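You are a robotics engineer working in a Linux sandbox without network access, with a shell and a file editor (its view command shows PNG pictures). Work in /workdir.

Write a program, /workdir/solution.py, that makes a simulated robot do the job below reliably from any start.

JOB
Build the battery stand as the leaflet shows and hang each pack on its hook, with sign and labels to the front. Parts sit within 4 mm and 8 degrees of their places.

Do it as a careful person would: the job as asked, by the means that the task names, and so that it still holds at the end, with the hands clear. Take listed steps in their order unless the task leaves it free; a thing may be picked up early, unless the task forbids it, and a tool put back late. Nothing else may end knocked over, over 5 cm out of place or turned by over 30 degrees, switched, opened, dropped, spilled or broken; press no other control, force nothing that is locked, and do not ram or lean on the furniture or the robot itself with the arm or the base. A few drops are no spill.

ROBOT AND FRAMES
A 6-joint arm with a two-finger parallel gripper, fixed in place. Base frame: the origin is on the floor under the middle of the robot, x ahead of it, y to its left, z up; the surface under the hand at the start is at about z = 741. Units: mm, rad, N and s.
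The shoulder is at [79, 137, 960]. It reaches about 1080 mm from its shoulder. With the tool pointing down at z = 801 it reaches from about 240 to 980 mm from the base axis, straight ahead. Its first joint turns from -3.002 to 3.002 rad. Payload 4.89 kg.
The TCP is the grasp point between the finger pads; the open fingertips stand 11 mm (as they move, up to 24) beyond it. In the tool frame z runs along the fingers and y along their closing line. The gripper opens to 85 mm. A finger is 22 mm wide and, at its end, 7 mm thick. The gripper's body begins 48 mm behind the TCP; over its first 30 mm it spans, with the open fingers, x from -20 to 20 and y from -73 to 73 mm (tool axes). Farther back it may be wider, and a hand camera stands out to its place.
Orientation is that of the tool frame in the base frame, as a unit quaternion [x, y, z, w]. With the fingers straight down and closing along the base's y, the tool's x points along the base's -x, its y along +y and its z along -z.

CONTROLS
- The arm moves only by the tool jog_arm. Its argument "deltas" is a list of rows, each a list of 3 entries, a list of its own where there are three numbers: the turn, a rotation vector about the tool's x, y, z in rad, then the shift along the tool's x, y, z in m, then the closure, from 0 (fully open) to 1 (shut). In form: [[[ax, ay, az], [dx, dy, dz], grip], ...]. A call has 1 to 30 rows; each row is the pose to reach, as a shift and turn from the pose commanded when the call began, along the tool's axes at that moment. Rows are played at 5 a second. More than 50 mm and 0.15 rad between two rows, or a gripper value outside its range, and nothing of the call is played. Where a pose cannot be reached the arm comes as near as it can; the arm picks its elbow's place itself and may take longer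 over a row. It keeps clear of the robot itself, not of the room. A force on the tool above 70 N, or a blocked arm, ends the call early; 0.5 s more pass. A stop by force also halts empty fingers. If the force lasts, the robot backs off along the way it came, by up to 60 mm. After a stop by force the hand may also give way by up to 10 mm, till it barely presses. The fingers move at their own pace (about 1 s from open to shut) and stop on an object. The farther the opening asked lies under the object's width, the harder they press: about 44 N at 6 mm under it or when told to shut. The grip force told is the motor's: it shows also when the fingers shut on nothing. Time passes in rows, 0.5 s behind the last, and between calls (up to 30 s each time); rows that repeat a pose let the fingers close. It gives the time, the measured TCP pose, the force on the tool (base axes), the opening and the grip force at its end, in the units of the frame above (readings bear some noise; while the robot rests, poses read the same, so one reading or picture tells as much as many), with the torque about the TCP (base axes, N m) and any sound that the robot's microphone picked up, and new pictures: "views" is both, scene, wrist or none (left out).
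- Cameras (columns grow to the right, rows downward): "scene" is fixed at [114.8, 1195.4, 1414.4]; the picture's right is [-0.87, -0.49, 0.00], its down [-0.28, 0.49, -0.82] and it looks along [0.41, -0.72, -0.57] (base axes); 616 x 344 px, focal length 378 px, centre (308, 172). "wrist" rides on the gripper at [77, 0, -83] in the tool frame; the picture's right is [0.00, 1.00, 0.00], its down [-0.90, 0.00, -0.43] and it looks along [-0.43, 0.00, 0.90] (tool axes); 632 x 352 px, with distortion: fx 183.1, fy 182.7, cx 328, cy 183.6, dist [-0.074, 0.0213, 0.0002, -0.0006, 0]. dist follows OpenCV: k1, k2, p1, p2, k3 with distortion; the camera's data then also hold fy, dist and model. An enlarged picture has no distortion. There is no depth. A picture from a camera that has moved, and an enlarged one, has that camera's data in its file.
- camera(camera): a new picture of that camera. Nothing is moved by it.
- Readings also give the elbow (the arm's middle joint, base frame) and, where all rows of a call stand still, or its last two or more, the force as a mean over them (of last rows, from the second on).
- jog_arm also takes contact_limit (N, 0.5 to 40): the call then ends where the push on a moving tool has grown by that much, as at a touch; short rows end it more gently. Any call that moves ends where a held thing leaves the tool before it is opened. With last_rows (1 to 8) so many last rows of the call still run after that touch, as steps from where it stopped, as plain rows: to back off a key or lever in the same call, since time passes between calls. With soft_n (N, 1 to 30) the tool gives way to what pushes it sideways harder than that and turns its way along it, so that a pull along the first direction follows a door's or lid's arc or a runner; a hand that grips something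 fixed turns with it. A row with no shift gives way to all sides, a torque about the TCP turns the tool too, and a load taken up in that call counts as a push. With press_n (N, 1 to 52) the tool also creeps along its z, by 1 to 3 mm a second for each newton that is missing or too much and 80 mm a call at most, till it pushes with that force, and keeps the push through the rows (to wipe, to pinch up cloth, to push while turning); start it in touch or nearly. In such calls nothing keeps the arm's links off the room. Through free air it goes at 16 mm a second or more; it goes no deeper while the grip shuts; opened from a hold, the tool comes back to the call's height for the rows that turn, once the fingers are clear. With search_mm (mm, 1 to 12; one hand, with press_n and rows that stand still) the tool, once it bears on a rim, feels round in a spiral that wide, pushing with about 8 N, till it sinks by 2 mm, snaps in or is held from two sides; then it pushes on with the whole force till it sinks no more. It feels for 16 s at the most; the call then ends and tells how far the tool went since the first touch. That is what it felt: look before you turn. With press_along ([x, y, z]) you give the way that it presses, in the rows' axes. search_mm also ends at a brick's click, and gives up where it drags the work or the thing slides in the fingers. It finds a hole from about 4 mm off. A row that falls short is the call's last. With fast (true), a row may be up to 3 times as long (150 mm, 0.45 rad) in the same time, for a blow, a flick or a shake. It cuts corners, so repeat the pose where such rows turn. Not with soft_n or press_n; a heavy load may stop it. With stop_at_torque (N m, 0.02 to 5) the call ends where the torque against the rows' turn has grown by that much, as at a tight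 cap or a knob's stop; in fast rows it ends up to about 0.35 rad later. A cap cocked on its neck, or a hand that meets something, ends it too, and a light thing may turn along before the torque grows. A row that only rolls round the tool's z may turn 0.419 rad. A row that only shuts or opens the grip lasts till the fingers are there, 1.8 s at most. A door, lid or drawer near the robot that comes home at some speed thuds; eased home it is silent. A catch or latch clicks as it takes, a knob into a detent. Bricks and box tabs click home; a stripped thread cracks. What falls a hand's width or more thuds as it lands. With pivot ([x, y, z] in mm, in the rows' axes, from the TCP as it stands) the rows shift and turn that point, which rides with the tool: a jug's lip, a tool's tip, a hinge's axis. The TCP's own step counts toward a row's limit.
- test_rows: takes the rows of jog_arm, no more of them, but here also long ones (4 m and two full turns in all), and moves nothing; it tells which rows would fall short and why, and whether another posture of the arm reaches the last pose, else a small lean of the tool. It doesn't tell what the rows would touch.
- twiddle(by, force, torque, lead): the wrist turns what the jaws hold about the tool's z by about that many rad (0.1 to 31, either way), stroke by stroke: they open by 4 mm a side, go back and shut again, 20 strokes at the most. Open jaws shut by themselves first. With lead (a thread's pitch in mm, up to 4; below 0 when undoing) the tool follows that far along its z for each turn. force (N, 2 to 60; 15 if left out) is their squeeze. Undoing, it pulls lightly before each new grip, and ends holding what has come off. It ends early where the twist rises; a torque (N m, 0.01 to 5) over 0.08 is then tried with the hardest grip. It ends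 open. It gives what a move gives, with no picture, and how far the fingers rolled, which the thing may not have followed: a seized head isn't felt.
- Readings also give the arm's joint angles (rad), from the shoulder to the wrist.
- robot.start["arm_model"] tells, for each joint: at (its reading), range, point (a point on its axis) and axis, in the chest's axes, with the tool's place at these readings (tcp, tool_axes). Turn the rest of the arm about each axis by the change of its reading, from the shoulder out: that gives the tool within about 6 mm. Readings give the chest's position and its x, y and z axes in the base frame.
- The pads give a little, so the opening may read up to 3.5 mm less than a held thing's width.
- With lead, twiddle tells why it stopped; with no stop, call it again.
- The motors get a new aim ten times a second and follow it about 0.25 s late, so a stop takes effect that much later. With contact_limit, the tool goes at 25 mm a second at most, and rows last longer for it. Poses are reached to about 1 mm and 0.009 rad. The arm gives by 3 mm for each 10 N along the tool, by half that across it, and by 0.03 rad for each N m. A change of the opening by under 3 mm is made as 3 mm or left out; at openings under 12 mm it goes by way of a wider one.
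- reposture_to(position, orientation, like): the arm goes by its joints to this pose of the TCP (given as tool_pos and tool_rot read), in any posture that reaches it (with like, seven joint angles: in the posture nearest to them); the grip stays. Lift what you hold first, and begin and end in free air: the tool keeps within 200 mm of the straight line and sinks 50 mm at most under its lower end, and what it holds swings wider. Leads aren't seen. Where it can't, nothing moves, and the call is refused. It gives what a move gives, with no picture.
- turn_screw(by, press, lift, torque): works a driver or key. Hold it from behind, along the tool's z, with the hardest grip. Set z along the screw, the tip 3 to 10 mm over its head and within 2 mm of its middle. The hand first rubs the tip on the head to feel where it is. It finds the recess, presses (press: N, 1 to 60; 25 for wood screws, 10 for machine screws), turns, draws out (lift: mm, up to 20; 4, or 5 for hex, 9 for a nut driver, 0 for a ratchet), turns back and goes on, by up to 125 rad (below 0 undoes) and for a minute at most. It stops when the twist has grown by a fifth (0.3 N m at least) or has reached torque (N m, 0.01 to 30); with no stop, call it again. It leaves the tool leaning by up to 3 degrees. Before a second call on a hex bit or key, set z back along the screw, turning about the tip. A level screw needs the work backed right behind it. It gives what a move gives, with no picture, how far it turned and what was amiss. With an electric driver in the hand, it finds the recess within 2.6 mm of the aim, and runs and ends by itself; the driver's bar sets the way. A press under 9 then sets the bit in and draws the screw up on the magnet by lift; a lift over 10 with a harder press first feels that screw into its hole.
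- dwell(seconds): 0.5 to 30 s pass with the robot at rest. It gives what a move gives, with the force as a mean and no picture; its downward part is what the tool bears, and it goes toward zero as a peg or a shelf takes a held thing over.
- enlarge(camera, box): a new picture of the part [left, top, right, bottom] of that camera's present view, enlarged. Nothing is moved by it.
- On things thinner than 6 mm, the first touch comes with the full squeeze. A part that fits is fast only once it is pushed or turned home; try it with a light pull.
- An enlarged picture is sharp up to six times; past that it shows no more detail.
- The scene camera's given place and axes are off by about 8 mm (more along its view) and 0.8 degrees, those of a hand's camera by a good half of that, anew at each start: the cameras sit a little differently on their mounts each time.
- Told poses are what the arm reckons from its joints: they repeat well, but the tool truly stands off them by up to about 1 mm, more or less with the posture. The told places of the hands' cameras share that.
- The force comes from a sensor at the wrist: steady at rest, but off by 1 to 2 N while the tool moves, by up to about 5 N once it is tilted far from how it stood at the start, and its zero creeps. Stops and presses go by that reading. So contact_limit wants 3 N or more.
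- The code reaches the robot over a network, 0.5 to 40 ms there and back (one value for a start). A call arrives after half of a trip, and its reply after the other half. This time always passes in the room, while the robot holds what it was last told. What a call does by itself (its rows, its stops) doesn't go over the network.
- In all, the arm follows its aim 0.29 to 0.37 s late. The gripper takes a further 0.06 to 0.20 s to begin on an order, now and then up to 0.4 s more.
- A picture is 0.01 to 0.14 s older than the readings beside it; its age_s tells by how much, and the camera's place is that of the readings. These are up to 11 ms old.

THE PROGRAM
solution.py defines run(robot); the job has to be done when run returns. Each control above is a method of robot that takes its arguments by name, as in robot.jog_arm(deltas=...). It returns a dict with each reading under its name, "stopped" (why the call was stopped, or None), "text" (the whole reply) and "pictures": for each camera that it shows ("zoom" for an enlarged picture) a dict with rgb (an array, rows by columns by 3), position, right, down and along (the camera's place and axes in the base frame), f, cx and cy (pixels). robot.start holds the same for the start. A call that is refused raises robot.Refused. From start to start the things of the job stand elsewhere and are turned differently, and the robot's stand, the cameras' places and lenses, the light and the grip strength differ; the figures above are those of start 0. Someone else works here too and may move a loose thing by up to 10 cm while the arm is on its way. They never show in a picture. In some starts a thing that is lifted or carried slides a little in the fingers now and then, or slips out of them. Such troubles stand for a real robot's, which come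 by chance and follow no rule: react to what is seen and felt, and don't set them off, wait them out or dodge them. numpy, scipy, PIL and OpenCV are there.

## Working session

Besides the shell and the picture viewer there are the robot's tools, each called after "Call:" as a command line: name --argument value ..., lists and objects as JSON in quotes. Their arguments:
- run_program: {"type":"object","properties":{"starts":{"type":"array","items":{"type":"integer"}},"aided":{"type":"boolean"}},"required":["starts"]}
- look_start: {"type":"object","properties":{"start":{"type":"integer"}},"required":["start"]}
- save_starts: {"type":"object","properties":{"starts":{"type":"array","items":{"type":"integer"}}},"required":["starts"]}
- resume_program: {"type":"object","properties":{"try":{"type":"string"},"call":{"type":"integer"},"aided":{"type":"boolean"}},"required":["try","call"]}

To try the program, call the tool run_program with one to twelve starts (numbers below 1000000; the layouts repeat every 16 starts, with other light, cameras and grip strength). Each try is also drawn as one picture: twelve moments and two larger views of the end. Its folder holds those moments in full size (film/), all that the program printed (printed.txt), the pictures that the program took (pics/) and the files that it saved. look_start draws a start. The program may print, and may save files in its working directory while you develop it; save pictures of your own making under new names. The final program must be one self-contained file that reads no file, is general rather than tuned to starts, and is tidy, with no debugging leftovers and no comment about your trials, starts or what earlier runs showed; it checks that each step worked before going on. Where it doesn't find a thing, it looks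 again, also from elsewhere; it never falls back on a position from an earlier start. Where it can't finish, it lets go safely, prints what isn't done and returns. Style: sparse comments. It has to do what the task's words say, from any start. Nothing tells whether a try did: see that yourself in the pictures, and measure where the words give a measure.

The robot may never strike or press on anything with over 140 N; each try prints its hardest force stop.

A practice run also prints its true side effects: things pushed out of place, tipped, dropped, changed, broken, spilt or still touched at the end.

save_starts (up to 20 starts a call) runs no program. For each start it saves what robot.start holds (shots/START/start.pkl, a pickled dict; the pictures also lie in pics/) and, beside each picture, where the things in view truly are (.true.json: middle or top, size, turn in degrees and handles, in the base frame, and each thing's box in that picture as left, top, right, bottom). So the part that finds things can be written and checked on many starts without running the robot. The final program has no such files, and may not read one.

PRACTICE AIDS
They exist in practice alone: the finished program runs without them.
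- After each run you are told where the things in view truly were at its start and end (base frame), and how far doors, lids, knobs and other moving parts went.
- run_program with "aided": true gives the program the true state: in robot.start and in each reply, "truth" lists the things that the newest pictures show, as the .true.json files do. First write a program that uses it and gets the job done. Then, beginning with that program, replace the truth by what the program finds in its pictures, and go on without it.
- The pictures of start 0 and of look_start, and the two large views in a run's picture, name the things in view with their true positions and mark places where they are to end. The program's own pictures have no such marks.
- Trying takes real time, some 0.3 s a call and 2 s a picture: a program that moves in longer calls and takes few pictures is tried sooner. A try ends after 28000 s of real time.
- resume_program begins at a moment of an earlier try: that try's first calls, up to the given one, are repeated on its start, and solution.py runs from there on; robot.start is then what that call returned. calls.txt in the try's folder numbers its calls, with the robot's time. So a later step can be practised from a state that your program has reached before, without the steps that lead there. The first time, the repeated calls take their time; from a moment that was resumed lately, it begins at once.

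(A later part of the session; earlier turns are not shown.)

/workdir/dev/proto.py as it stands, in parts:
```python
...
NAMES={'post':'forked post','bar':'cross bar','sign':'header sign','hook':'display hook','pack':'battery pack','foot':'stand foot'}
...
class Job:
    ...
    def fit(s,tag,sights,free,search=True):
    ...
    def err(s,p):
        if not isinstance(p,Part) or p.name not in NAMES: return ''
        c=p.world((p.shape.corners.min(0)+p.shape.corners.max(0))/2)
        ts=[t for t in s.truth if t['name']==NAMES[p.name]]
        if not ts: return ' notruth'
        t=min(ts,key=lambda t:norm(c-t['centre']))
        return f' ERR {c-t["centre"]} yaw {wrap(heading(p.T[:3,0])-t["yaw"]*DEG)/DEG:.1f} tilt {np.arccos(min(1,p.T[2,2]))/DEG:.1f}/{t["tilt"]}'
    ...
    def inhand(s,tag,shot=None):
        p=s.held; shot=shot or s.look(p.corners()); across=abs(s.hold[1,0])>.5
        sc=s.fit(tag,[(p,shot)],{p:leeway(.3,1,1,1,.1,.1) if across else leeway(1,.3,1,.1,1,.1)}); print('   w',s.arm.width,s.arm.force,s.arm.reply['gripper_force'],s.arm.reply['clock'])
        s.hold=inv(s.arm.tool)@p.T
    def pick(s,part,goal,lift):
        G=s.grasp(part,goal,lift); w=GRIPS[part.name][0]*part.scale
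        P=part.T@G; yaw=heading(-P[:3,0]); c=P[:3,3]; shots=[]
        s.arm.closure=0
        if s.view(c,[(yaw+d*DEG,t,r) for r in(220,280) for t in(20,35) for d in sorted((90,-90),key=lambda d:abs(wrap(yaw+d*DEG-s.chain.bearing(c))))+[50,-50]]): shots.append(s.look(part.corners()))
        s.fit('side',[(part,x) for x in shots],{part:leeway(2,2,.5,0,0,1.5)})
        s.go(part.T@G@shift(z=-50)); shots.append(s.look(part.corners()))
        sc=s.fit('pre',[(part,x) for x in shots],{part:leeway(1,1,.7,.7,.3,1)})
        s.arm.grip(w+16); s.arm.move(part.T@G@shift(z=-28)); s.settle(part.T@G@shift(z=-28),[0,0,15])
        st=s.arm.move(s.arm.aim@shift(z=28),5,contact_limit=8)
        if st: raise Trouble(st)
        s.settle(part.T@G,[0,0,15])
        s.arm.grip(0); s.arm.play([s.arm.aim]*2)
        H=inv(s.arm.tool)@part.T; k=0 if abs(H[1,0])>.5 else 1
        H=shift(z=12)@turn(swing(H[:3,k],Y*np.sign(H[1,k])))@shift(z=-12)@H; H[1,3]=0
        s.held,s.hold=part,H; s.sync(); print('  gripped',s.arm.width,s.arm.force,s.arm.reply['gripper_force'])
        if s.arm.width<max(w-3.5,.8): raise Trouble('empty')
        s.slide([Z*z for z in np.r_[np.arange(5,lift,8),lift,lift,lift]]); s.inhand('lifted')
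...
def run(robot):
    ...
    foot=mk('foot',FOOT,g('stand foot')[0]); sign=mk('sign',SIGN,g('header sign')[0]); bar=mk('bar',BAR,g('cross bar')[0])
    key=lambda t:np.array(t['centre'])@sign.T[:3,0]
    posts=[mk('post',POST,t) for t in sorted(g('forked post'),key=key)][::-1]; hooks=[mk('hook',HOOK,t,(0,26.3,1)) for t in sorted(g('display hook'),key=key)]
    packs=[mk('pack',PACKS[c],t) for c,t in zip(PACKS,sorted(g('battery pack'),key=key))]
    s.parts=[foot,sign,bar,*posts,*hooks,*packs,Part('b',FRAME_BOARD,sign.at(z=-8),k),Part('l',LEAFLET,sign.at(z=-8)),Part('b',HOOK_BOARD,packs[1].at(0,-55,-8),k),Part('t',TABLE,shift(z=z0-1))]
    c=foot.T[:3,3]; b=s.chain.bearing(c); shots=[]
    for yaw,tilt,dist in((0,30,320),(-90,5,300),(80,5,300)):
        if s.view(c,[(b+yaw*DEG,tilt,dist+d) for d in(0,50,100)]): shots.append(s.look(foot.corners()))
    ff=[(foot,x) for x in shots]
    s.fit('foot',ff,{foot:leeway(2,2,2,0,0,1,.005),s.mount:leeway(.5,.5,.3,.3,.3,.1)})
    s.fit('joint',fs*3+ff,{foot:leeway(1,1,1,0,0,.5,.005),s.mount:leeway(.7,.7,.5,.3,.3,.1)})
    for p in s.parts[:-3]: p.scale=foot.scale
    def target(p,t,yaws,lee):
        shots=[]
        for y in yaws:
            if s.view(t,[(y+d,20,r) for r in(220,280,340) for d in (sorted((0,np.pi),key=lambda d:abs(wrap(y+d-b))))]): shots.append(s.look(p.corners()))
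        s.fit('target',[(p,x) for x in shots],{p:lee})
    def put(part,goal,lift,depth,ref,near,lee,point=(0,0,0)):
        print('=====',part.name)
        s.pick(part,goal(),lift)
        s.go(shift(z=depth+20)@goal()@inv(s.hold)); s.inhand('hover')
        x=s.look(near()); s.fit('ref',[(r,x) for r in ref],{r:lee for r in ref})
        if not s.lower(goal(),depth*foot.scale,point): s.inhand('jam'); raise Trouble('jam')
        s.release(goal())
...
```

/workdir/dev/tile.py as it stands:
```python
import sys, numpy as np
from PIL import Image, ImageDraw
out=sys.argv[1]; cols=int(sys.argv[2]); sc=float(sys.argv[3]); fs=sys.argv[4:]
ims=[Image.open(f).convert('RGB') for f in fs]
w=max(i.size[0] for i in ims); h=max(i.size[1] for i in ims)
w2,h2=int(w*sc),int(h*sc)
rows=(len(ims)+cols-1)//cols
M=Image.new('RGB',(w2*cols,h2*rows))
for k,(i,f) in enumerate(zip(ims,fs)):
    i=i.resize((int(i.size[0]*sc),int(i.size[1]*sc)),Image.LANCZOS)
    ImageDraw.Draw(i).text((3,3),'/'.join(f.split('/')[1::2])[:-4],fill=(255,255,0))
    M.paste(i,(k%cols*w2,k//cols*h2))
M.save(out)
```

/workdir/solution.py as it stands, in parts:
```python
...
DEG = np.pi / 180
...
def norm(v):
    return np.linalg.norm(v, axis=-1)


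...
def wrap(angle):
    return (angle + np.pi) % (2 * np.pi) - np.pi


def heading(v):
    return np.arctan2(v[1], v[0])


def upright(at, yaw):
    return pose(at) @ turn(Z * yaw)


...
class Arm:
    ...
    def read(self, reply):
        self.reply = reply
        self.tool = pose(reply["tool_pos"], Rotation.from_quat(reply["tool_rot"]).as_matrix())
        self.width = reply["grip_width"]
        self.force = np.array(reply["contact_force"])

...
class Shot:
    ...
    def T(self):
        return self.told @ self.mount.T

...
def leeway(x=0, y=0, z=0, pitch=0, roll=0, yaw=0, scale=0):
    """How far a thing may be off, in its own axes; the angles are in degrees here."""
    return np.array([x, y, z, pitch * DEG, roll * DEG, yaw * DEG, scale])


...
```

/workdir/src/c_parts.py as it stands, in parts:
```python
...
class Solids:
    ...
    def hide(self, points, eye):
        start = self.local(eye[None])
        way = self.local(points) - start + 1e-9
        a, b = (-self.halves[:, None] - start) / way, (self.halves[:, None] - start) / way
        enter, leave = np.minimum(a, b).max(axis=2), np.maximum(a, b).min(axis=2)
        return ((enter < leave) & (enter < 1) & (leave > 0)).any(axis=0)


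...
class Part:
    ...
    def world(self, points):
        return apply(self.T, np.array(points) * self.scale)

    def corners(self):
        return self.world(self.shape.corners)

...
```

View /workdir/runs/009_start0/film.png

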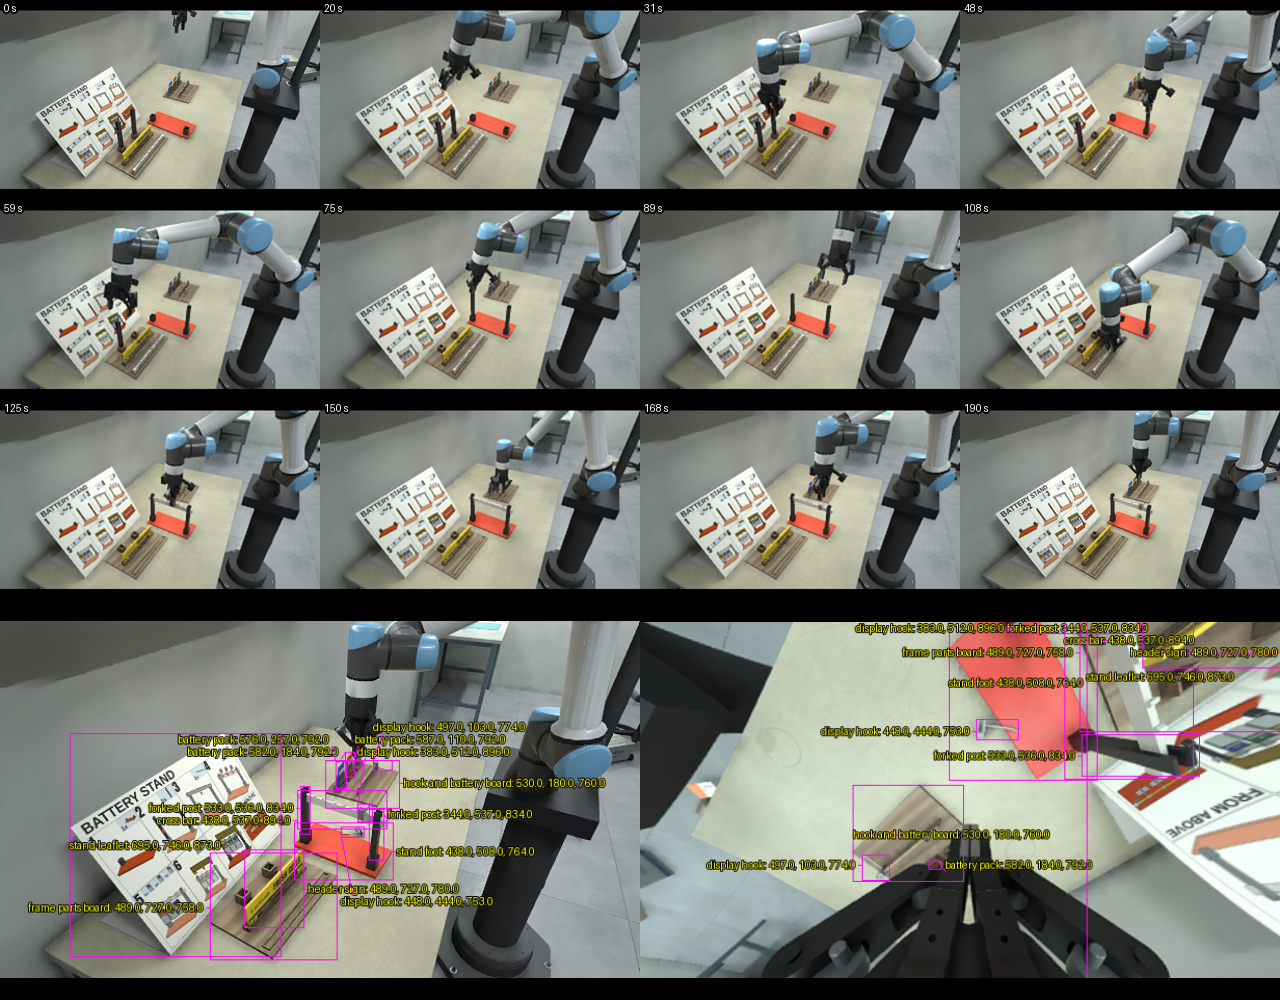

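```bash
cd /workdir && grep " fit " runs/009_start0/printed.txt | cut -c1-200 | head -8; grep " fit " runs/009_start12/printed.txt | cut -c1-200 | head -5; python dev/tile.py tmp/a.png 3 0.7 runs/009_start0/fit000_0.jpg runs/009_start0/fit001_*.jpg runs/009_start0/fit003_*.jpg
```

```text
0 fit fingers 0.90 [ 0.8  1.8 -7.3] [-0.7 -0.  -0.6]
1 fit fingers 0.87 [-0.3 -0.6 -0.2] [-0.4  0.1 -0.1]
2 fit foot 0.00 [0. 0. 0.] [0. 0. 0.] ERR [0.  0.  0.6] yaw 0.0 tilt 0.0/0 [0. 0. 0.] [0. 0. 0.]
3 fit joint 0.88 [-0. -0.  0.] [0. 0. 0.] ERR [-0.  -0.   0.6] yaw 0.0 tilt 0.0/0 [-0.3 -0.2  0. ] [-0.1  0.1 -0. ]
4 fit side 0.00 [0. 0. 0.] [0. 0. 0.] ERR [ 0.   0.  -0.5] yaw 0.0 tilt 0.0/0
5 fit pre 0.00 [0. 0. 0.] [0. 0. 0.] ERR [ 0.   0.  -0.5] yaw 0.0 tilt 0.0/0
6 fit lifted 0.00 [0. 0. 0.] [0. 0. 0.] ERR [-0.2  0.1 -0.2] yaw -0.1 tilt 0.1/0
7 fit hover 0.00 [0. 0. 0.] [0. 0. 0.] ERR [-0.4  0.1 -0.1] yaw 0.2 tilt 0.1/0
0 fit fingers 0.97 [-3.5  0.3  2.6] [0.3 0.  0.2]
1 fit fingers 0.96 [-0.1  0.2  0. ] [ 0.1  0.  -0. ]
2 fit foot 0.83 [ 0.9 -1.1  0.1] [0.  0.  0.1] ERR [1.2 0.8 0.1] yaw 0.1 tilt 0.0/0 [ 0.2 -0.1 -0. ] [-0.1  0.1 -0.1]
3 fit joint 0.87 [ 0.  -0.  -0.2] [0.  0.  0.1] ERR [ 1.2  0.8 -0.1] yaw 0.2 tilt 0.0/0 [-0.7 -0.   0. ] [ 0.   0.1 -0. ]
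4 fit side 0.66 [ 0.1 -0.1  0.1] [0.  0.  0.7] ERR [-0.1 -0.1 -0.3] yaw 0.7 tilt 0.0/0
```

View /workdir/tmp/a.png

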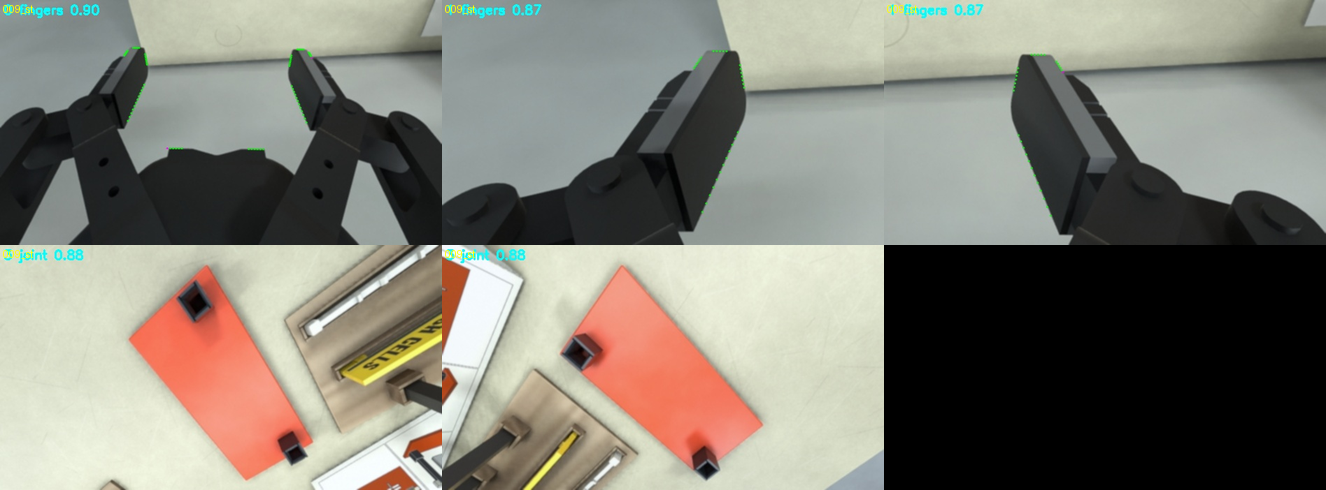

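```bash
cd /workdir && sed -i 's/return ((enter < leave) & (enter < 1) & (leave > 0)).any(axis=0)/return ((0 < enter) \& (enter < leave) \& (enter < 1)).any(axis=0)/' src/c_parts.py && grep -n "0 < enter" src/c_parts.py && python - <<'E'
s=open('/workdir/dev/proto.py').read()
s=s.replace("""    def pick(s,part,goal,lift):
""","""    def snap(s,p,tag):
        c=p.world((p.shape.corners.min(0)+p.shape.corners.max(0))/2)
        ts=[t for t in s.truth if t['name']==NAMES[p.name]]
        if not ts: return False
        t=min(ts,key=lambda t:norm(c-t['centre']))
        if norm(c-t['centre'])>4:
            print('MOVED',tag,p.name,np.array(t['centre'])-c,wrap(t['yaw']*DEG-heading(p.T[:3,0]))/DEG,t['tilt'],s.arm.reply['clock'])
            p.T=upright([*t['centre'][:2],t['foot_top_z'][0]],t['yaw']*DEG); return True
    def scene(s,tag):
        s.truth=s.robot.camera(camera='scene')['truth']
        for p in s.parts:
            if p.name in('foot','bar','sign') and p is not s.held: s.snap(p,tag)
    def pick(s,part,goal,lift):
        s.scene('prepick')
""")
s=s.replace("""        s.fit('side',""","""        s.scene('side')
        s.fit('side',""")
s=s.replace("""        sc=s.fit('pre',""","""        T0=part.T.copy(); s.scene('pre')
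        if norm((T0-part.T)[:3,3])>1: return s.pick(part,goal,lift)
        sc=s.fit('pre',""")
s=s.replace("""        sc=s.fit(tag,[(p,shot)],{p:leeway(.3,1,1,1,.1,.1) if across else leeway(1,.3,1,.1,1,.1)})""","""        print('INHAND',tag,p.name,s.err(p))
        sc=s.fit(tag,[(p,shot)],{p:(leeway(.3,1,1,1,.1,.1) if across else leeway(1,.3,1,.1,1,.1))*(.3 if p.name=='hook' else 1)})""")
s=s.replace("""    ff=[(foot,x) for x in shots]
""","""    s.scene('foot')
    ff=[(foot,x) for x in shots]
""")
s=s.replace("""s.inhand('hover')
        x=s.look""","""s.inhand('hover'); s.scene('hover')
        x=s.look""")
open('/workdir/dev/survey.py','w').write(s)
E
cat src/*.py dev/survey.py > solution.py
```

```text
42:        return ((0 < enter) & (enter < leave) & (enter < 1)).any(axis=0)
```

Call:
run_program --starts '[1,2,3,4,5,6,7,8,9,10,11,16]' --aided true

```text
start 1: the program ran to its end; ended at 429 s after 326 calls; force stops 0; side effects: none; picture: runs/010_start1/film.png
truly, at the start (base frame, mm): stand foot middle [496.0, 434.0, 760.0], turned -50.0 degrees; forked post middle [671.0, 748.0, 828.0], turned -101.0 degrees; forked post middle [652.0, 652.0, 828.0], turned -101.0 degrees; cross bar middle [545.0, 723.0, 756.0], turned -101.0 degrees; header sign middle [604.0, 711.0, 776.0], turned -101.0 degrees; display hook middle [540.0, 246.0, 770.0], turned -94.0 degrees; battery pack middle [629.0, 165.0, 788.0], turned -94.0 degrees; display hook middle [535.0, 170.0, 770.0], turned -94.0 degrees; battery pack middle [624.0, 89.0, 788.0], turned -94.0 degrees; display hook middle [530.0, 94.0, 770.0], turned -94.0 degrees; battery pack middle [633.0, 240.0, 788.0], turned -94.0 degrees; hook and battery board middle [575.0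, 168.0, 756.0], turned -94.0 degrees
truly, at the end (base frame, mm): stand foot middle [496.0, 434.0, 760.0], turned -50.0 degrees; forked post middle [456.0, 527.0, 832.0], turned -50.0 degrees; forked post middle [580.0, 377.0, 832.0], turned -50.0 degrees; cross bar middle [518.0, 452.0, 894.0], turned -50.0 degrees; header sign middle [517.0, 451.0, 935.0], turned -50.0 degrees; display hook middle [462.0, 479.0, 894.0], turned -50.0 degrees; battery pack middle [457.0, 476.0, 851.0], turned -50.0 degrees; display hook middle [498.0, 435.0, 894.0], turned -50.0 degrees; battery pack middle [493.0, 432.0, 851.0], turned -50.0 degrees; display hook middle [533.0, 392.0, 894.0], turned -50.0 degrees; battery pack middle [529.0, 388.0, 851.0], turned -50.0 degrees; hook and battery board middle [575.0, 168.0, 756.0], turned -93.0 degrees; frame parts board middle [604.0, 711.0, 753.0], turned -101.0 degrees

start 2: the program ran to its end; ended at 399 s after 305 calls; force stops 0; side effects: none; picture: runs/010_start2/film.png
truly, at the start (base frame, mm): stand foot middle [546.0, 248.0, 756.0], turned 132.0 degrees; forked post middle [690.0, 582.0, 826.0], turned -98.0 degrees; forked post middle [677.0, 484.0, 826.0], turned -98.0 degrees; cross bar middle [588.0, 397.0, 745.0], turned 175.0 degrees; header sign middle [625.0, 541.0, 773.0], turned -98.0 degrees; display hook middle [534.0, 35.0, 767.0], turned -88.0 degrees; battery pack middle [630.0, -39.0, 785.0], turned -88.0 degrees; display hook middle [536.0, -42.0, 767.0], turned -88.0 degrees; battery pack middle [632.0, -116.0, 785.0], turned -88.0 degrees; display hook middle [538.0, -118.0, 767.0], turned -88.0 degrees; battery pack middle [628.0, 38.0, 785.0], turned -88.0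 degrees; hook and battery board middle [576.0, -41.0, 752.0], turned -88.0 degrees
truly, at the end (base frame, mm): stand foot middle [546.0, 248.0, 756.0], turned 132.0 degrees; forked post middle [459.0, 302.0, 830.0], turned -48.0 degrees; forked post middle [591.0, 156.0, 830.0], turned -48.0 degrees; cross bar middle [526.0, 229.0, 892.0], turned 132.0 degrees; header sign middle [526.0, 230.0, 933.0], turned 132.0 degrees; display hook middle [583.0, 204.0, 892.0], turned 132.0 degrees; battery pack middle [588.0, 209.0, 848.0], turned 132.0 degrees; display hook middle [545.0, 246.0, 892.0], turned 132.0 degrees; battery pack middle [549.0, 251.0, 848.0], turned 132.0 degrees; display hook middle [507.0, 289.0, 892.0], turned 132.0 degrees; battery pack middle [510.0, 292.0, 848.0], turned 132.0 degrees; hook and battery board middle [576.0, -41.0, 752.0], turned -88.0 degrees; frame parts board middle [625.0, 541.0, 749.0], turned -98.0 degrees

start 3: the program ran to its end; ended at 413 s after 300 calls; force stops 0; side effects: hook sign is still touched; picture: runs/010_start3/film.png
truly, at the start (base frame, mm): stand foot middle [565.0, 221.0, 754.0], turned 129.0 degrees; forked post middle [432.0, 561.0, 822.0], turned -47.0 degrees; forked post middle [498.0, 490.0, 822.0], turned -47.0 degrees; cross bar middle [379.0, 446.0, 751.0], turned -47.0 degrees; header sign middle [423.0, 486.0, 771.0], turned -47.0 degrees; display hook middle [731.0, 104.0, 765.0], turned -47.0 degrees; battery pack middle [850.0, 112.0, 782.0], turned -47.0 degrees; display hook middle [782.0, 49.0, 765.0], turned -47.0 degrees; battery pack middle [901.0, 57.0, 782.0], turned -47.0 degrees; display hook middle [833.0, -6.0, 765.0], turned -47.0 degrees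; battery pack middle [799.0, 167.0, 782.0], turned -47.0 degrees; frame parts board middle [423.0, 486.0, 748.0], turned -47.0 degrees; stand leaflet middle [559.0, 668.0, 863.0], turned -49.0 degrees
truly, at the end (base frame, mm): stand foot middle [565.0, 221.0, 754.0], turned 129.0 degrees; forked post middle [482.0, 278.0, 826.0], turned -51.0 degrees; forked post middle [604.0, 129.0, 826.0], turned -51.0 degrees; cross bar middle [544.0, 204.0, 887.0], turned -51.0 degrees; header sign middle [541.0, 203.0, 943.0], turned 129.0 degrees; display hook middle [599.0, 176.0, 887.0], turned 129.0 degrees; battery pack middle [603.0, 179.0, 844.0], turned 129.0 degrees; display hook middle [564.0, 220.0, 887.0], turned 129.0 degrees; battery pack middle [566.0, 223.0, 844.0], turned 129.0 degrees; display hook middle [529.0, 263.0, 887.0], turned 129.0 degrees; battery pack middle [532.0, 265.0, 844.0], turned 129.0 degrees; frame parts board middle [423.0, 486.0, 748.0], turned -47.0 degrees; hook and battery board middle [811.0, 76.0, 751.0], turned -47.0 degrees

start 4: the program ran to its end; ended at 41 s after 32 calls; force stops 0; side effects: hook post is still touched; picture: runs/010_start4/film.png
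truly, at the start (base frame, mm): stand foot middle [412.0, 454.0, 766.0], turned -58.0 degrees; forked post middle [262.0, 787.0, 836.0], turned -47.0 degrees; forked post middle [330.0, 714.0, 836.0], turned -47.0 degrees; cross bar middle [207.0, 668.0, 762.0], turned -47.0 degrees; header sign middle [252.0, 710.0, 783.0], turned -47.0 degrees; display hook middle [594.0, 304.0, 776.0], turned -44.0 degrees; battery pack middle [716.0, 319.0, 795.0], turned -44.0 degrees; display hook middle [650.0, 250.0, 776.0], turned -44.0 degrees; battery pack middle [772.0, 265.0, 795.0], turned -44.0 degrees; display hook middle [705.0, 196.0, 776.0], turned -44.0 degrees; battery pack middle [660.0, 373.0, 795.0], turned -44.0 degrees
truly, at the end (base frame, mm): stand foot middle [412.0, 454.0, 766.0], turned -58.0 degrees; forked post middle [262.0, 787.0, 836.0], turned -47.0 degrees; forked post middle [490.0, 385.0, 840.0], turned -58.0 degrees; cross bar middle [207.0, 668.0, 762.0], turned -47.0 degrees; header sign middle [252.0, 710.0, 783.0], turned -47.0 degrees; display hook middle [594.0, 304.0, 776.0], turned -44.0 degrees; battery pack middle [716.0, 319.0, 795.0], turned -44.0 degrees; display hook middle [650.0, 250.0, 776.0], turned -44.0 degrees; battery pack middle [772.0, 265.0, 795.0], turned -44.0 degrees; display hook middle [705.0, 196.0, 776.0], turned -44.0 degrees; battery pack middle [660.0, 373.0, 795.0], turned -44.0 degrees; hook and battery board middle [678.0, 280.0, 762.0], turned -44.0 degrees; frame parts board middle [252.0, 710.0, 759.0], turned -47.0 degrees; stand leaflet middle [443.0, 824.0, 873.0], turned -46.0 degrees

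start 5: the program ran to its end; ended at 435 s after 310 calls; force stops 0; side effects: hook sign is still touched; picture: runs/010_start5/film.png
truly, at the start (base frame, mm): stand foot middle [529.0, 340.0, 756.0], turned 80.0 degrees; forked post middle [581.0, 674.0, 823.0], turned -87.0 degrees; forked post middle [587.0, 580.0, 823.0], turned -87.0 degrees; cross bar middle [469.0, 620.0, 753.0], turned -87.0 degrees; header sign middle [528.0, 624.0, 772.0], turned -87.0 degrees; display hook middle [500.0, 131.0, 766.0], turned -89.0 degrees; battery pack middle [593.0, 60.0, 783.0], turned -89.0 degrees; display hook middle [502.0, 58.0, 766.0], turned -89.0 degrees; battery pack middle [595.0, -14.0, 783.0], turned -89.0 degrees; display hook middle [504.0, -16.0, 766.0], turned -89.0 degrees; battery pack middle [591.0, 133.0, 783.0], turned -89.0 degrees; hook and battery board middle [541.0, 59.0, 752.0], turned -89.0 degrees
truly, at the end (base frame, mm): stand foot middle [528.0, 340.0, 756.0], turned 80.0 degrees; forked post middle [517.0, 438.0, 827.0], turned -100.0 degrees; forked post middle [485.0, 251.0, 826.0], turned -100.0 degrees; cross bar middle [502.0, 344.0, 886.0], turned -100.0 degrees; header sign middle [501.0, 345.0, 941.0], turned 80.0 degrees; display hook middle [517.0, 285.0, 886.0], turned 80.0 degrees; battery pack middle [522.0, 284.0, 844.0], turned 80.0 degrees; display hook middle [527.0, 339.0, 886.0], turned 80.0 degrees; battery pack middle [531.0, 339.0, 844.0], turned 80.0 degrees; display hook middle [536.0, 393.0, 886.0], turned 80.0 degrees; battery pack middle [540.0, 393.0, 844.0], turned 82.0 degrees; stand leaflet middle [742.0, 574.0, 865.0], turned -89.0 degrees; frame parts board middle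 [528.0, 624.0, 749.0], turned -87.0 degrees; hook and battery board middle [539.0, 58.0, 752.0], turned -89.0 degrees

start 6: the program ran to its end; ended at 111 s after 82 calls; force stops 0; side effects: none; picture: runs/010_start6/film.png
truly, at the start (base frame, mm): stand foot middle [663.0, 211.0, 766.0], turned 23.0 degrees; forked post middle [792.0, 540.0, 835.0], turned -86.0 degrees; forked post middle [798.0, 443.0, 835.0], turned -86.0 degrees; cross bar middle [677.0, 484.0, 763.0], turned -86.0 degrees; header sign middle [737.0, 488.0, 783.0], turned -86.0 degrees; display hook middle [669.0, 6.0, 776.0], turned -94.0 degrees; battery pack middle [757.0, -76.0, 794.0], turned -94.0 degrees; display hook middle [664.0, -70.0, 776.0], turned -94.0 degrees; battery pack middle [752.0, -152.0, 794.0], turned -94.0 degrees; display hook middle [658.0, -146.0, 776.0], turned -94.0 degrees; battery pack middle [762.0, 0.0, 794.0], turned -94.0 degrees; frame parts board middle [737.0, 488.0, 759.0], turned -86.0 degrees
truly, at the end (base frame, mm): stand foot middle [663.0, 211.0, 766.0], turned 23.0 degrees; forked post middle [741.0, 275.0, 839.0], turned -157.0 degrees; forked post middle [562.0, 200.0, 839.0], turned -157.0 degrees; cross bar middle [677.0, 485.0, 763.0], turned -86.0 degrees; header sign middle [737.0, 488.0, 783.0], turned -86.0 degrees; display hook middle [669.0, 6.0, 776.0], turned -94.0 degrees; battery pack middle [757.0, -76.0, 794.0], turned -94.0 degrees; display hook middle [664.0, -70.0, 776.0], turned -94.0 degrees; battery pack middle [752.0, -152.0, 794.0], turned -94.0 degrees; display hook middle [658.0, -146.0, 776.0], turned -94.0 degrees; battery pack middle [762.0, 0.0, 794.0], turned -94.0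 degrees; frame parts board middle [737.0, 488.0, 759.0], turned -86.0 degrees; stand leaflet middle [965.0, 535.0, 874.0], turned -93.0 degrees

start 7: the program ran to its end; ended at 42 s after 32 calls; force stops 0; side effects: hook post is still touched; picture: runs/010_start7/film.png
truly, at the start (base frame, mm): stand foot middle [603.0, 443.0, 754.0], turned 20.0 degrees; forked post middle [669.0, 737.0, 819.0], turned -87.0 degrees; forked post middle [674.0, 645.0, 819.0], turned -87.0 degrees; cross bar middle [559.0, 685.0, 750.0], turned -87.0 degrees; header sign middle [616.0, 688.0, 769.0], turned -87.0 degrees; display hook middle [586.0, 200.0, 764.0], turned -88.0 degrees; battery pack middle [678.0, 132.0, 781.0], turned -88.0 degrees; display hook middle [589.0, 128.0, 764.0], turned -88.0 degrees; battery pack middle [681.0, 59.0, 781.0], turned -88.0 degrees; display hook middle [592.0, 56.0, 764.0], turned -88.0 degrees; battery pack middle [675.0, 204.0, 781.0], turned -88.0 degrees; hook and battery board middle [627.0, 130.0, 750.0], turned -88.0 degrees
truly, at the end (base frame, mm): stand foot middle [603.0, 443.0, 754.0], turned 20.0 degrees; forked post middle [669.0, 737.0, 819.0], turned -87.0 degrees; forked post middle [506.0, 437.0, 823.0], turned -160.0 degrees; cross bar middle [559.0, 685.0, 750.0], turned -87.0 degrees; header sign middle [616.0, 688.0, 769.0], turned -87.0 degrees; display hook middle [586.0, 200.0, 764.0], turned -88.0 degrees; battery pack middle [678.0, 132.0, 781.0], turned -88.0 degrees; display hook middle [589.0, 128.0, 764.0], turned -88.0 degrees; battery pack middle [681.0, 59.0, 781.0], turned -88.0 degrees; display hook middle [592.0, 56.0, 764.0], turned -88.0 degrees; battery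 pack middle [675.0, 204.0, 781.0], turned -88.0 degrees; frame parts board middle [616.0, 688.0, 747.0], turned -87.0 degrees; hook and battery board middle [627.0, 130.0, 750.0], turned -88.0 degrees

start 8: the program ran to its end; ended at 398 s after 300 calls; force stops 0; side effects: hook sign is still touched; picture: runs/010_start8/film.png
truly, at the start (base frame, mm): stand foot middle [216.0, 609.0, 766.0], turned 51.0 degrees; forked post middle [61.0, 920.0, 832.0], turned -48.0 degrees; forked post middle [122.0, 850.0, 832.0], turned -48.0 degrees; cross bar middle [7.0, 810.0, 763.0], turned -48.0 degrees; header sign middle [50.0, 848.0, 782.0], turned -48.0 degrees; display hook middle [333.0, 478.0, 776.0], turned -53.0 degrees; battery pack middle [448.0, 473.0, 793.0], turned -53.0 degrees; display hook middle [376.0, 420.0, 776.0], turned -53.0 degrees; battery pack middle [491.0, 415.0, 793.0], turned -53.0 degrees; display hook middle [420.0, 362.0, 776.0], turned -53.0 degrees; battery pack middle [405.0, 531.0, 793.0], turned -53.0 degrees; hook and battery board middle [407.0, 443.0, 762.0], turned -53.0 degrees; frame parts board middle [50.0, 848.0, 760.0], turned -48.0 degrees
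truly, at the end (base frame, mm): stand foot middle [216.0, 609.0, 766.0], turned 51.0 degrees; forked post middle [253.0, 698.0, 835.0], turned -129.0 degrees; forked post middle [137.0, 554.0, 835.0], turned -129.0 degrees; cross bar middle [195.0, 625.0, 894.0], turned -129.0 degrees; header sign middle [194.0, 627.0, 948.0], turned 51.0 degrees; display hook middle [180.0, 568.0, 894.0], turned 51.0 degrees; battery pack middle [183.0, 564.0, 853.0], turned 51.0 degrees; display hook middle [215.0, 610.0, 894.0], turned 51.0 degrees; battery pack middle [218.0, 607.0, 853.0], turned 51.0 degrees; display hook middle [249.0, 652.0, 894.0], turned 51.0 degrees; battery pack middle [251.0, 649.0, 853.0], turned 51.0 degrees; frame parts board middle [50.0, 848.0, 760.0], turned -48.0 degrees; hook and battery board middle [407.0, 443.0, 762.0], turned -53.0 degrees

start 9: the program ran to its end; ended at 401 s after 315 calls; force stops 0; side effects: none; picture: runs/010_start9/film.png
truly, at the start (base frame, mm): stand foot middle [470.0, -357.0, 770.0], turned -122.0 degrees; forked post middle [788.0, -197.0, 836.0], turned -134.0 degrees; forked post middle [723.0, -265.0, 836.0], turned -134.0 degrees; cross bar middle [673.0, -152.0, 767.0], turned -134.0 degrees; header sign middle [715.0, -192.0, 786.0], turned -134.0 degrees; display hook middle [340.0, -505.0, 780.0], turned -136.0 degrees; battery pack middle [351.0, -620.0, 797.0], turned -136.0 degrees; display hook middle [288.0, -556.0, 780.0], turned -136.0 degrees; battery pack middle [299.0, -671.0, 797.0], turned -136.0 degrees; display hook middle [236.0, -607.0, 780.0], turned -136.0 degrees; battery pack middle [403.0, -569.0, 797.0], turned -136.0 degrees; hook and battery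 board middle [315.0, -584.0, 766.0], turned -136.0 degrees
truly, at the end (base frame, mm): stand foot middle [470.0, -357.0, 770.0], turned -122.0 degrees; forked post middle [543.0, -292.0, 840.0], turned -122.0 degrees; forked post middle [444.0, -451.0, 840.0], turned -122.0 degrees; cross bar middle [492.0, -371.0, 898.0], turned -122.0 degrees; header sign middle [492.0, -370.0, 938.0], turned -122.0 degrees; display hook middle [500.0, -312.0, 899.0], turned -122.0 degrees; battery pack middle [496.0, -309.0, 857.0], turned -122.0 degrees; display hook middle [471.0, -358.0, 899.0], turned -122.0 degrees; battery pack middle [468.0, -356.0, 858.0], turned -123.0 degrees; display hook middle [443.0, -404.0, 899.0], turned -122.0 degrees; battery pack middle [439.0, -402.0, 857.0], turned -122.0 degrees; frame parts board middle [715.0, -192.0, 763.0], turned -134.0 degrees; hook and battery board middle [315.0, -584.0, 766.0], turned -136.0 degrees

start 10: the program ran to its end; ended at 381 s after 305 calls; force stops 0; side effects: hook sign is still touched; picture: runs/010_start10/film.png
truly, at the start (base frame, mm): stand foot middle [483.0, 360.0, 773.0], turned -41.0 degrees; forked post middle [542.0, 703.0, 840.0], turned -94.0 degrees; forked post middle [536.0, 608.0, 840.0], turned -94.0 degrees; cross bar middle [423.0, 663.0, 769.0], turned -94.0 degrees; header sign middle [482.0, 660.0, 789.0], turned -94.0 degrees; display hook middle [489.0, 167.0, 783.0], turned -92.0 degrees; battery pack middle [579.0, 90.0, 800.0], turned -92.0 degrees; display hook middle [487.0, 93.0, 783.0], turned -92.0 degrees; battery pack middle [577.0, 16.0, 800.0], turned -92.0 degrees; display hook middle [485.0, 18.0, 783.0], turned -92.0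 degrees; battery pack middle [581.0, 165.0, 800.0], turned -92.0 degrees; hook and battery board middle [527.0, 92.0, 769.0], turned -92.0 degrees
truly, at the end (base frame, mm): stand foot middle [483.0, 360.0, 773.0], turned -41.0 degrees; forked post middle [429.0, 444.0, 844.0], turned -41.0 degrees; forked post middle [573.0, 319.0, 844.0], turned -41.0 degrees; cross bar middle [501.0, 381.0, 904.0], turned -41.0 degrees; header sign middle [501.0, 382.0, 960.0], turned -42.0 degrees; display hook middle [443.0, 399.0, 905.0], turned -41.0 degrees; battery pack middle [439.0, 395.0, 862.0], turned -41.0 degrees; display hook middle [484.0, 362.0, 905.0], turned -41.0 degrees; battery pack middle [480.0, 359.0, 862.0], turned -42.0 degrees; display hook middle [526.0, 326.0, 904.0], turned -41.0 degrees; battery pack middle [523.0, 322.0, 862.0], turned -41.0 degrees; hook and battery board middle [527.0, 92.0, 769.0], turned -92.0 degrees; frame parts board middle [482.0, 660.0, 766.0], turned -94.0 degrees; stand leaflet middle [711.0, 697.0, 882.0], turned -86.0 degrees

start 11: the program ran to its end; ended at 414 s after 316 calls; force stops 0; side effects: hook sign is still touched; picture: runs/010_start11/film.png
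truly, at the start (base frame, mm): stand foot middle [582.0, 237.0, 760.0], turned 33.0 degrees; forked post middle [765.0, 566.0, 826.0], turned -96.0 degrees; forked post middle [755.0, 473.0, 826.0], turned -96.0 degrees; cross bar middle [631.0, 513.0, 757.0], turned 85.0 degrees; header sign middle [704.0, 525.0, 776.0], turned -96.0 degrees; display hook middle [619.0, 52.0, 770.0], turned -101.0 degrees; battery pack middle [693.0, -37.0, 787.0], turned -101.0 degrees; display hook middle [605.0, -19.0, 770.0], turned -101.0 degrees; battery pack middle [678.0, -108.0, 787.0], turned -101.0 degrees; display hook middle [591.0, -91.0, 770.0], turned -101.0 degrees; battery pack middle [707.0, 34.0, 787.0], turned -101.0 degrees
truly, at the end (base frame, mm): stand foot middle [582.0, 237.0, 760.0], turned 33.0 degrees; forked post middle [645.0, 311.0, 830.0], turned -147.0 degrees; forked post middle [490.0, 208.0, 830.0], turned -147.0 degrees; cross bar middle [568.0, 259.0, 888.0], turned 33.0 degrees; header sign middle [567.0, 260.0, 943.0], turned 34.0 degrees; display hook middle [537.0, 209.0, 889.0], turned 33.0 degrees; battery pack middle [539.0, 206.0, 847.0], turned 34.0 degrees; display hook middle [581.0, 238.0, 889.0], turned 33.0 degrees; battery pack middle [583.0, 235.0, 847.0], turned 32.0 degrees; display hook middle [626.0, 268.0, 889.0], turned 33.0 degrees; battery pack middle [628.0, 264.0, 847.0], turned 34.0 degrees; hook and battery board middle [641.0, -27.0, 757.0], turned -101.0 degrees; frame parts board middle [704.0, 525.0, 754.0], turned -96.0 degrees

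start 16: the program ran to its end; ended at 408 s after 314 calls; force stops 0; side effects: hook sign is still touched; picture: runs/010_start16/film.png
truly, at the start (base frame, mm): stand foot middle [438.0, 508.0, 764.0], turned 0.0 degrees; forked post middle [546.0, 773.0, 831.0], turned -91.0 degrees; forked post middle [545.0, 679.0, 831.0], turned -91.0 degrees; cross bar middle [431.0, 728.0, 761.0], turned -91.0 degrees; header sign middle [489.0, 727.0, 780.0], turned -91.0 degrees; display hook middle [485.0, 250.0, 774.0], turned -86.0 degrees; battery pack middle [581.0, 184.0, 792.0], turned -86.0 degrees; display hook middle [491.0, 177.0, 774.0], turned -86.0 degrees; battery pack middle [587.0, 110.0, 792.0], turned -86.0 degrees; display hook middle [496.0, 103.0, 774.0], turned -86.0 degrees; battery pack middle [576.0, 257.0, 792.0], turned -86.0 degrees; hook and battery board middle [529.0, 180.0, 760.0], turned -86.0 degrees
truly, at the end (base frame, mm): stand foot middle [438.0, 508.0, 764.0], turned 0.0 degrees; forked post middle [533.0, 536.0, 834.0], turned 180.0 degrees; forked post middle [344.0, 537.0, 835.0], turned 180.0 degrees; cross bar middle [439.0, 536.0, 894.0], turned 180.0 degrees; header sign middle [439.0, 537.0, 947.0], turned 0.0 degrees; display hook middle [385.0, 511.0, 895.0], turned 0.0 degrees; battery pack middle [385.0, 507.0, 853.0], turned 0.0 degrees; display hook middle [438.0, 511.0, 895.0], turned 0.0 degrees; battery pack middle [437.0, 506.0, 853.0], turned 0.0 degrees; display hook middle [494.0, 511.0, 895.0], turned 0.0 degrees; battery pack middle [493.0, 507.0, 853.0], turned 0.0 degrees; frame parts board middle [489.0, 727.0, 758.0], turned -91.0 degrees; stand leaflet middle [695.0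, 747.0, 873.0], turned -86.0 degrees; hook and battery board middle [528.0, 180.0, 760.0], turned -86.0 degrees
```

```bash
cd /workdir; for n in 1 2 3 4 5 6 7 8 9 10 11 16; do echo "== $n"; grep -E "MOVED|TROUBLE|heard" runs/010_start$n/printed.txt | cut -c1-160; done; python - <<'E'
import re,numpy as np
for n in (1,2,3,4,5,6,7,8,9,10,11,16):
    for l in open(f'/workdir/runs/010_start{n}/printed.txt'):
        m=re.match(r'INHAND (\w+) (\w+)\s+ERR \[(.*)\] yaw (\S+) tilt (\S+)/(\S+)',l)
        if m:
            e=np.array(m[3].split(),float)
            if np.linalg.norm(e)>2.2 or abs(float(m[5])-float(m[6]))>1.8: print(n,l.strip())
E
```

```text
== 1
== 2
== 3
TROUBLE jam
== 4
TROUBLE jam
== 5
TROUBLE jam
== 6
TROUBLE stopped in row 5: the held thing left the tool; the commanded pose is now the measured one
== 7
TROUBLE jam
== 8
TROUBLE jam
== 9
== 10
TROUBLE jam
== 11
TROUBLE jam
== 16
TROUBLE jam
4 INHAND hover post  ERR [-0.   0.1  2.7] yaw 0.3 tilt 0.3/1
4 INHAND jam post  ERR [ 0.4 -0.1  3.2] yaw 0.2 tilt 0.2/1
7 INHAND lifted post  ERR [ 1.4 -0.3 21.2] yaw -0.4 tilt 0.1/1
7 INHAND hover post  ERR [ 1.2 -0.7 21.9] yaw -0.2 tilt 0.2/1
7 INHAND jam post  ERR [ 1.6  1.2 21.9] yaw -0.2 tilt 0.1/0
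10 INHAND lifted post  ERR [0.7 0.2 2.1] yaw -0.2 tilt 0.2/0
10 INHAND lifted pack  ERR [-0.1 -0.7  2.4] yaw 0.1 tilt 0.0/0
```

```bash
cd /workdir && f(){ grep -v -E "^$|mean force" | cut -c1-200 | sed 's/the force on the tool changed.*got//'; }; sed -n '/===== post/,$p' runs/010_start7/printed.txt | f | head -12;  sed -n '/===== bar/,$p' runs/010_start6/printed.txt | f | head -14; for n in 3 16 1; do sed -n '/===== sign/,$p' runs/010_start$n/printed.txt | f | grep -v EXTRA; done
```

```text
===== post
grasp post (180, 15, np.float64(71.91270043826354))
4 fit side 0.74 [0.5 0.9 0.1] [ 0.   0.  -0.3] ERR [ 0.9 -0.5  0.1] yaw -0.3 tilt 0.0/0
5 fit pre 0.63 [-0.3  0.1  0.3] [0.  0.1 0.7] ERR [ 1.  -0.3  0.4] yaw 0.4 tilt 0.1/0
  settle 0 [-0.   0.4  0.1] [ 0.1 -0.   0.3]
  settle 1 [-0.3 -0.3  0. ] [ 0.1 -0.   0.3]
  gripped 14.8 [ 0.   0.5 -0.2] 22.4
INHAND lifted post  ERR [ 1.4 -0.3 21.2] yaw -0.4 tilt 0.1/1
6 fit lifted 0.49 [-0.2 -0.1  0.8] [-0.1 -1.1  0. ] ERR [ 1.2  1.5 22. ] yaw -0.4 tilt 1.0/1
   w 14.8 [ 0.3  0.9 -1. ] 21.6 32.6
INHAND hover post  ERR [ 1.2 -0.7 21.9] yaw -0.2 tilt 0.2/1
7 fit hover 0.50 [ 0.3 -0.5  0.2] [-0.1  0.3 -0. ] ERR [ 0.4 -0.7 22.1] yaw -0.2 tilt 0.2/1
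===== bar
grasp bar (180, 0, np.float64(2.719584455552508))
18 fit side 0.62 [ 0.1 -0.9 -0.6] [ 0.   0.  -0.1] ERR [-0.9 -0.2 -0.5] yaw -0.1 tilt 0.0/0
19 fit pre 0.69 [-0.1  0.1 -0.1] [-0.1 -0.1 -0. ] ERR [-0.8 -0.1 -0.6] yaw -0.1 tilt 0.1/0
  settle 1 [ 0.4 -0.1 -0.2] [ 0.1 -0.1  0. ]
  settle 0 [-0.2 -0.3 -0.3] [-0.1 -0.1  0. ]
  gripped 5.8 [-0.3 -0.4  0.2] 45.3
INHAND lifted bar  ERR [-0.8  0.5 -0.2] yaw -0.1 tilt 0.3/0
20 fit lifted 0.74 [-0.4  0.2  0.4] [0.  0.3 0.1] ERR [-0.7  0.8  0.2] yaw -0.1 tilt 0.2/0
   w 5.8 [ 0.1  0.3 -1.9] 45.6 109.2
EXTRA {'stopped in row 5': 'the held thing left the tool; the commanded pose is now the measured one'}
STOP clock: 110.9
tool_pos: [677.0, 469.4, 967.0]
tool_rot: [0.731, -0.683, 0.0, 0.001]
===== sign
grasp sign (180, 0, np.float64(31.373801165623295))
67 fit side 0.78 [-0.1 -0.4 -0.2] [ 0.   0.  -0.2] ERR [-0.4 -0.1 -0.6] yaw -0.2 tilt 0.0/0
68 fit pre 0.82 [-0.  -0.1  0.3] [ 0.1 -0.  -0. ] ERR [-0.5 -0.2 -0.3] yaw -0.2 tilt 0.1/0
  settle 1 [-0.   0.3  0.4] [-0.  -0.2 -0.2]
  settle 0 [0.  0.4 0.1] [-0.  -0.2 -0.2]
  gripped 5.4 [ 0.7 -0.8 -0.2] 81.5
INHAND lifted sign  ERR [-0.6 -0.3 -0.3] yaw -0.0 tilt 0.1/0
69 fit lifted 0.83 [0.7 0.1 0.4] [ 0.1 -0.4  0. ] ERR [-0.2 -0.6  0.1] yaw 0.0 tilt 0.4/0
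   w 5.4 [ 0.5 -0.8 -1.2] 81.1 401.3
INHAND hover sign  ERR [-0.2  0.8  0.2] yaw 0.4 tilt 0.3/1
70 fit hover 0.88 [-0.6 -0.3 -0.1] [ 0.   0.4 -0.1] ERR [0.3 0.7 0.2] yaw 0.3 tilt 0.3/1
   w 5.4 [-0.1 -0.2 -0.6] 81.3 410.4
71 fit ref 0.42 [-0.  0. -0.] [-0. -0.  0.] ERR [-0.8 -1.   0.5] yaw -0.2 tilt 0.1/1 [ 0.  -0.2 -0. ] [0.3 0.  0. ] ERR [-1.  -1.1  0.4] yaw 0.1 tilt 0.2/1
  settle 0 [ 0.3  0.  -0.3] [0.  0.3 0. ]
  lowered stopped in row 5:  [ 0.9  0.3 15.5] [-0.2 -0.3 -0.1] [ 0.4 -
INHAND jam sign  ERR [ 0.2 -0.4  0.1] yaw 0.3 tilt 0.4/0
72 fit jam 0.80 [-0.4  0.1 -0. ] [-0.   0.8  0. ] ERR [ 0.1 -0.4  0.1] yaw 0.3 tilt 0.6/0
   w 5.4 [ 0.4 -0.7  0.2] 81.4 413.3
TROUBLE jam
===== sign
grasp sign (180, 0, np.float64(30.46054010583768))
67 fit side 0.74 [ 0.2 -0.4  1.2] [0. 0. 0.] ERR [-0.4 -0.2  1.1] yaw 0.0 tilt 0.0/0
68 fit pre 0.76 [-0.  -0.2 -0.4] [-0.5  0.   0. ] ERR [-0.3 -0.2  0.7] yaw 0.0 tilt 0.5/0
  settle 1 [0.1 0.1 0.1] [-0.1  0.   0.2]
  settle 0 [-0.1  0.4  0.3] [-0.1  0.   0.2]
  gripped 5.8 [ 0.4 -0.5  1. ] 22.8
INHAND lifted sign  ERR [-0.2 -0.1  0.9] yaw -0.1 tilt 0.9/1
69 fit lifted 0.75 [-0.6 -0.3 -0.1] [-0.   0.4  0. ] ERR [-0.5  0.3  0.7] yaw -0.1 tilt 1.0/1
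   w 5.8 [ 0.  -0.1 -0.2] 23.6 397.6
INHAND hover sign  ERR [-0.4 -0.6 -0.4] yaw 0.2 tilt 0.4/0
70 fit hover 0.73 [-0.6  0.4 -0.2] [-0.   0.6  0. ] ERR [-0.7 -0.1 -0.5] yaw 0.2 tilt 1.0/0
   w 5.8 [-0.6 -0.1  0.3] 23.6 403.2
71 fit ref 0.48 [-0. -0. -0.] [ 0. -0.  0.] ERR [0.4 0.6 0.1] yaw -0.4 tilt 0.2/1 [ 0.2 -0.1 -0. ] [0.1 0.3 0. ] ERR [-0.8  1.5 -0.3] yaw -0.1 tilt 0.3/1
  settle 1 [ 0.3 -0.3  0.1] [ 0.1 -0.2 -0.2]
  lowered stopped in row 7:  [ 0.3  0.3 13.7] [0.2 0.1 0.3] [-0.4 -0.8
INHAND jam sign  ERR [-0.4  0.1  0.5] yaw 0.3 tilt 0.2/1
72 fit jam 0.69 [-0.  -0.1 -0.4] [-0.  -0.1 -0. ] ERR [-0.4 -0.   0.1] yaw 0.3 tilt 0.1/1
   w 5.8 [-0.4 -0.8  1.8] 23.6 407.6
TROUBLE jam
===== sign
grasp sign (180, 0, np.float64(31.88888521610984))
67 fit side 0.77 [ 0.1 -0.4 -0.3] [0.  0.  0.1] ERR [-0.4 -0.  -0.3] yaw 0.1 tilt 0.0/0
68 fit pre 0.76 [0.  0.1 0.3] [ 0.3 -0.1 -0. ] ERR [-0.5 -0.   0. ] yaw 0.1 tilt 0.3/0
  settle 3 [-0.   0.2  0.5] [ 0.3 -0.1  0.1]
  settle 1 [0.1 0.2 0.3] [ 0.3 -0.1  0.1]
  gripped 6.1 [0.8 0.2 0.8] 60.2
INHAND lifted sign  ERR [-0.7 -0.8  0.6] yaw -0.0 tilt 0.3/0
69 fit lifted 0.76 [-0.8 -0.1 -0.1] [ 0.  -0.2  0.1] ERR [-0.7  0.1  0.5] yaw 0.1 tilt 0.5/0
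   w 6.1 [-0.5  0.4 -1.2] 59.7 414.5
INHAND hover sign  ERR [-0.8  0.9  0.4] yaw 0.6 tilt 0.3/0
70 fit hover 0.79 [ 0.  -0.  -0.5] [ 0.   0.1 -0. ] ERR [-0.8  0.8 -0.1] yaw 0.6 tilt 0.3/0
   w 6.1 [-0.2  1.4 -0.5] 60.2 418.9
71 fit ref 0.58 [-0.  -0.2  0. ] [ 0.3 -0.  -0. ] ERR [-0.7  0.2  0.5] yaw -0.4 tilt 0.3/0 [ 0. -0.  0.] [ 0.  0. -0.] ERR [0.1 0.1 0.2] yaw -0.1 tilt 0.1/0
  settle 0 [-0.2 -0.3  0. ] [ 0.1 -0.2 -0.3]
  lowered stopped in row 14:  [-0.   0.   0.1] [-0.2 -0.1  0.3] [-0.6 
72 fit placed 0.65 [ 1.  -3.3  0.1] [-0.5 -0.6  0.7] ERR [-1.3 -1.2 -0.2] yaw 0.0 tilt 0.8/2
```

```bash
cd /workdir && python dev/tile.py tmp/a.png 2 1 runs/010_start3/fit071_0.jpg runs/010_start3/fit072_0.jpg runs/010_start16/fit071_0.jpg runs/010_start16/fit072_0.jpg runs/010_start1/fit071_0.jpg runs/010_start1/fit072_0.jpg; grep -h "lowered" runs/010_start*/printed.txt | sed 's/: the force on the tool changed.*got//' | awk '{print}' | cut -c1-70 | grep -E " 1[0-9]\.[0-9 ]\] \[" 
```

```text
  lowered stopped in row 5 [-0.8 -0.1 15.6] [ 0.2  0.6 -0.2] [ 0.7 -0.
  lowered stopped in row 7 [ 1.2  0.4 14.1] [-0.1 -0.4  0.5] [ 0.  -0.
  lowered stopped in row 7 [ 0.3  0.3 13.7] [0.2 0.1 0.3] [-0.4 -0.8  
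  lowered stopped in row 5 [ 0.9  0.3 15.5] [-0.2 -0.3 -0.1] [ 0.4 -0.
  lowered stopped in row 7 [-1.3 -0.1 14.3] [-0.1  0.7 -0. ] [0.7 0.6 
  lowered stopped in row 6 [ 0.5  0.3 14.1] [ 0.1 -0.4 -0.1] [-0.3  0.
```

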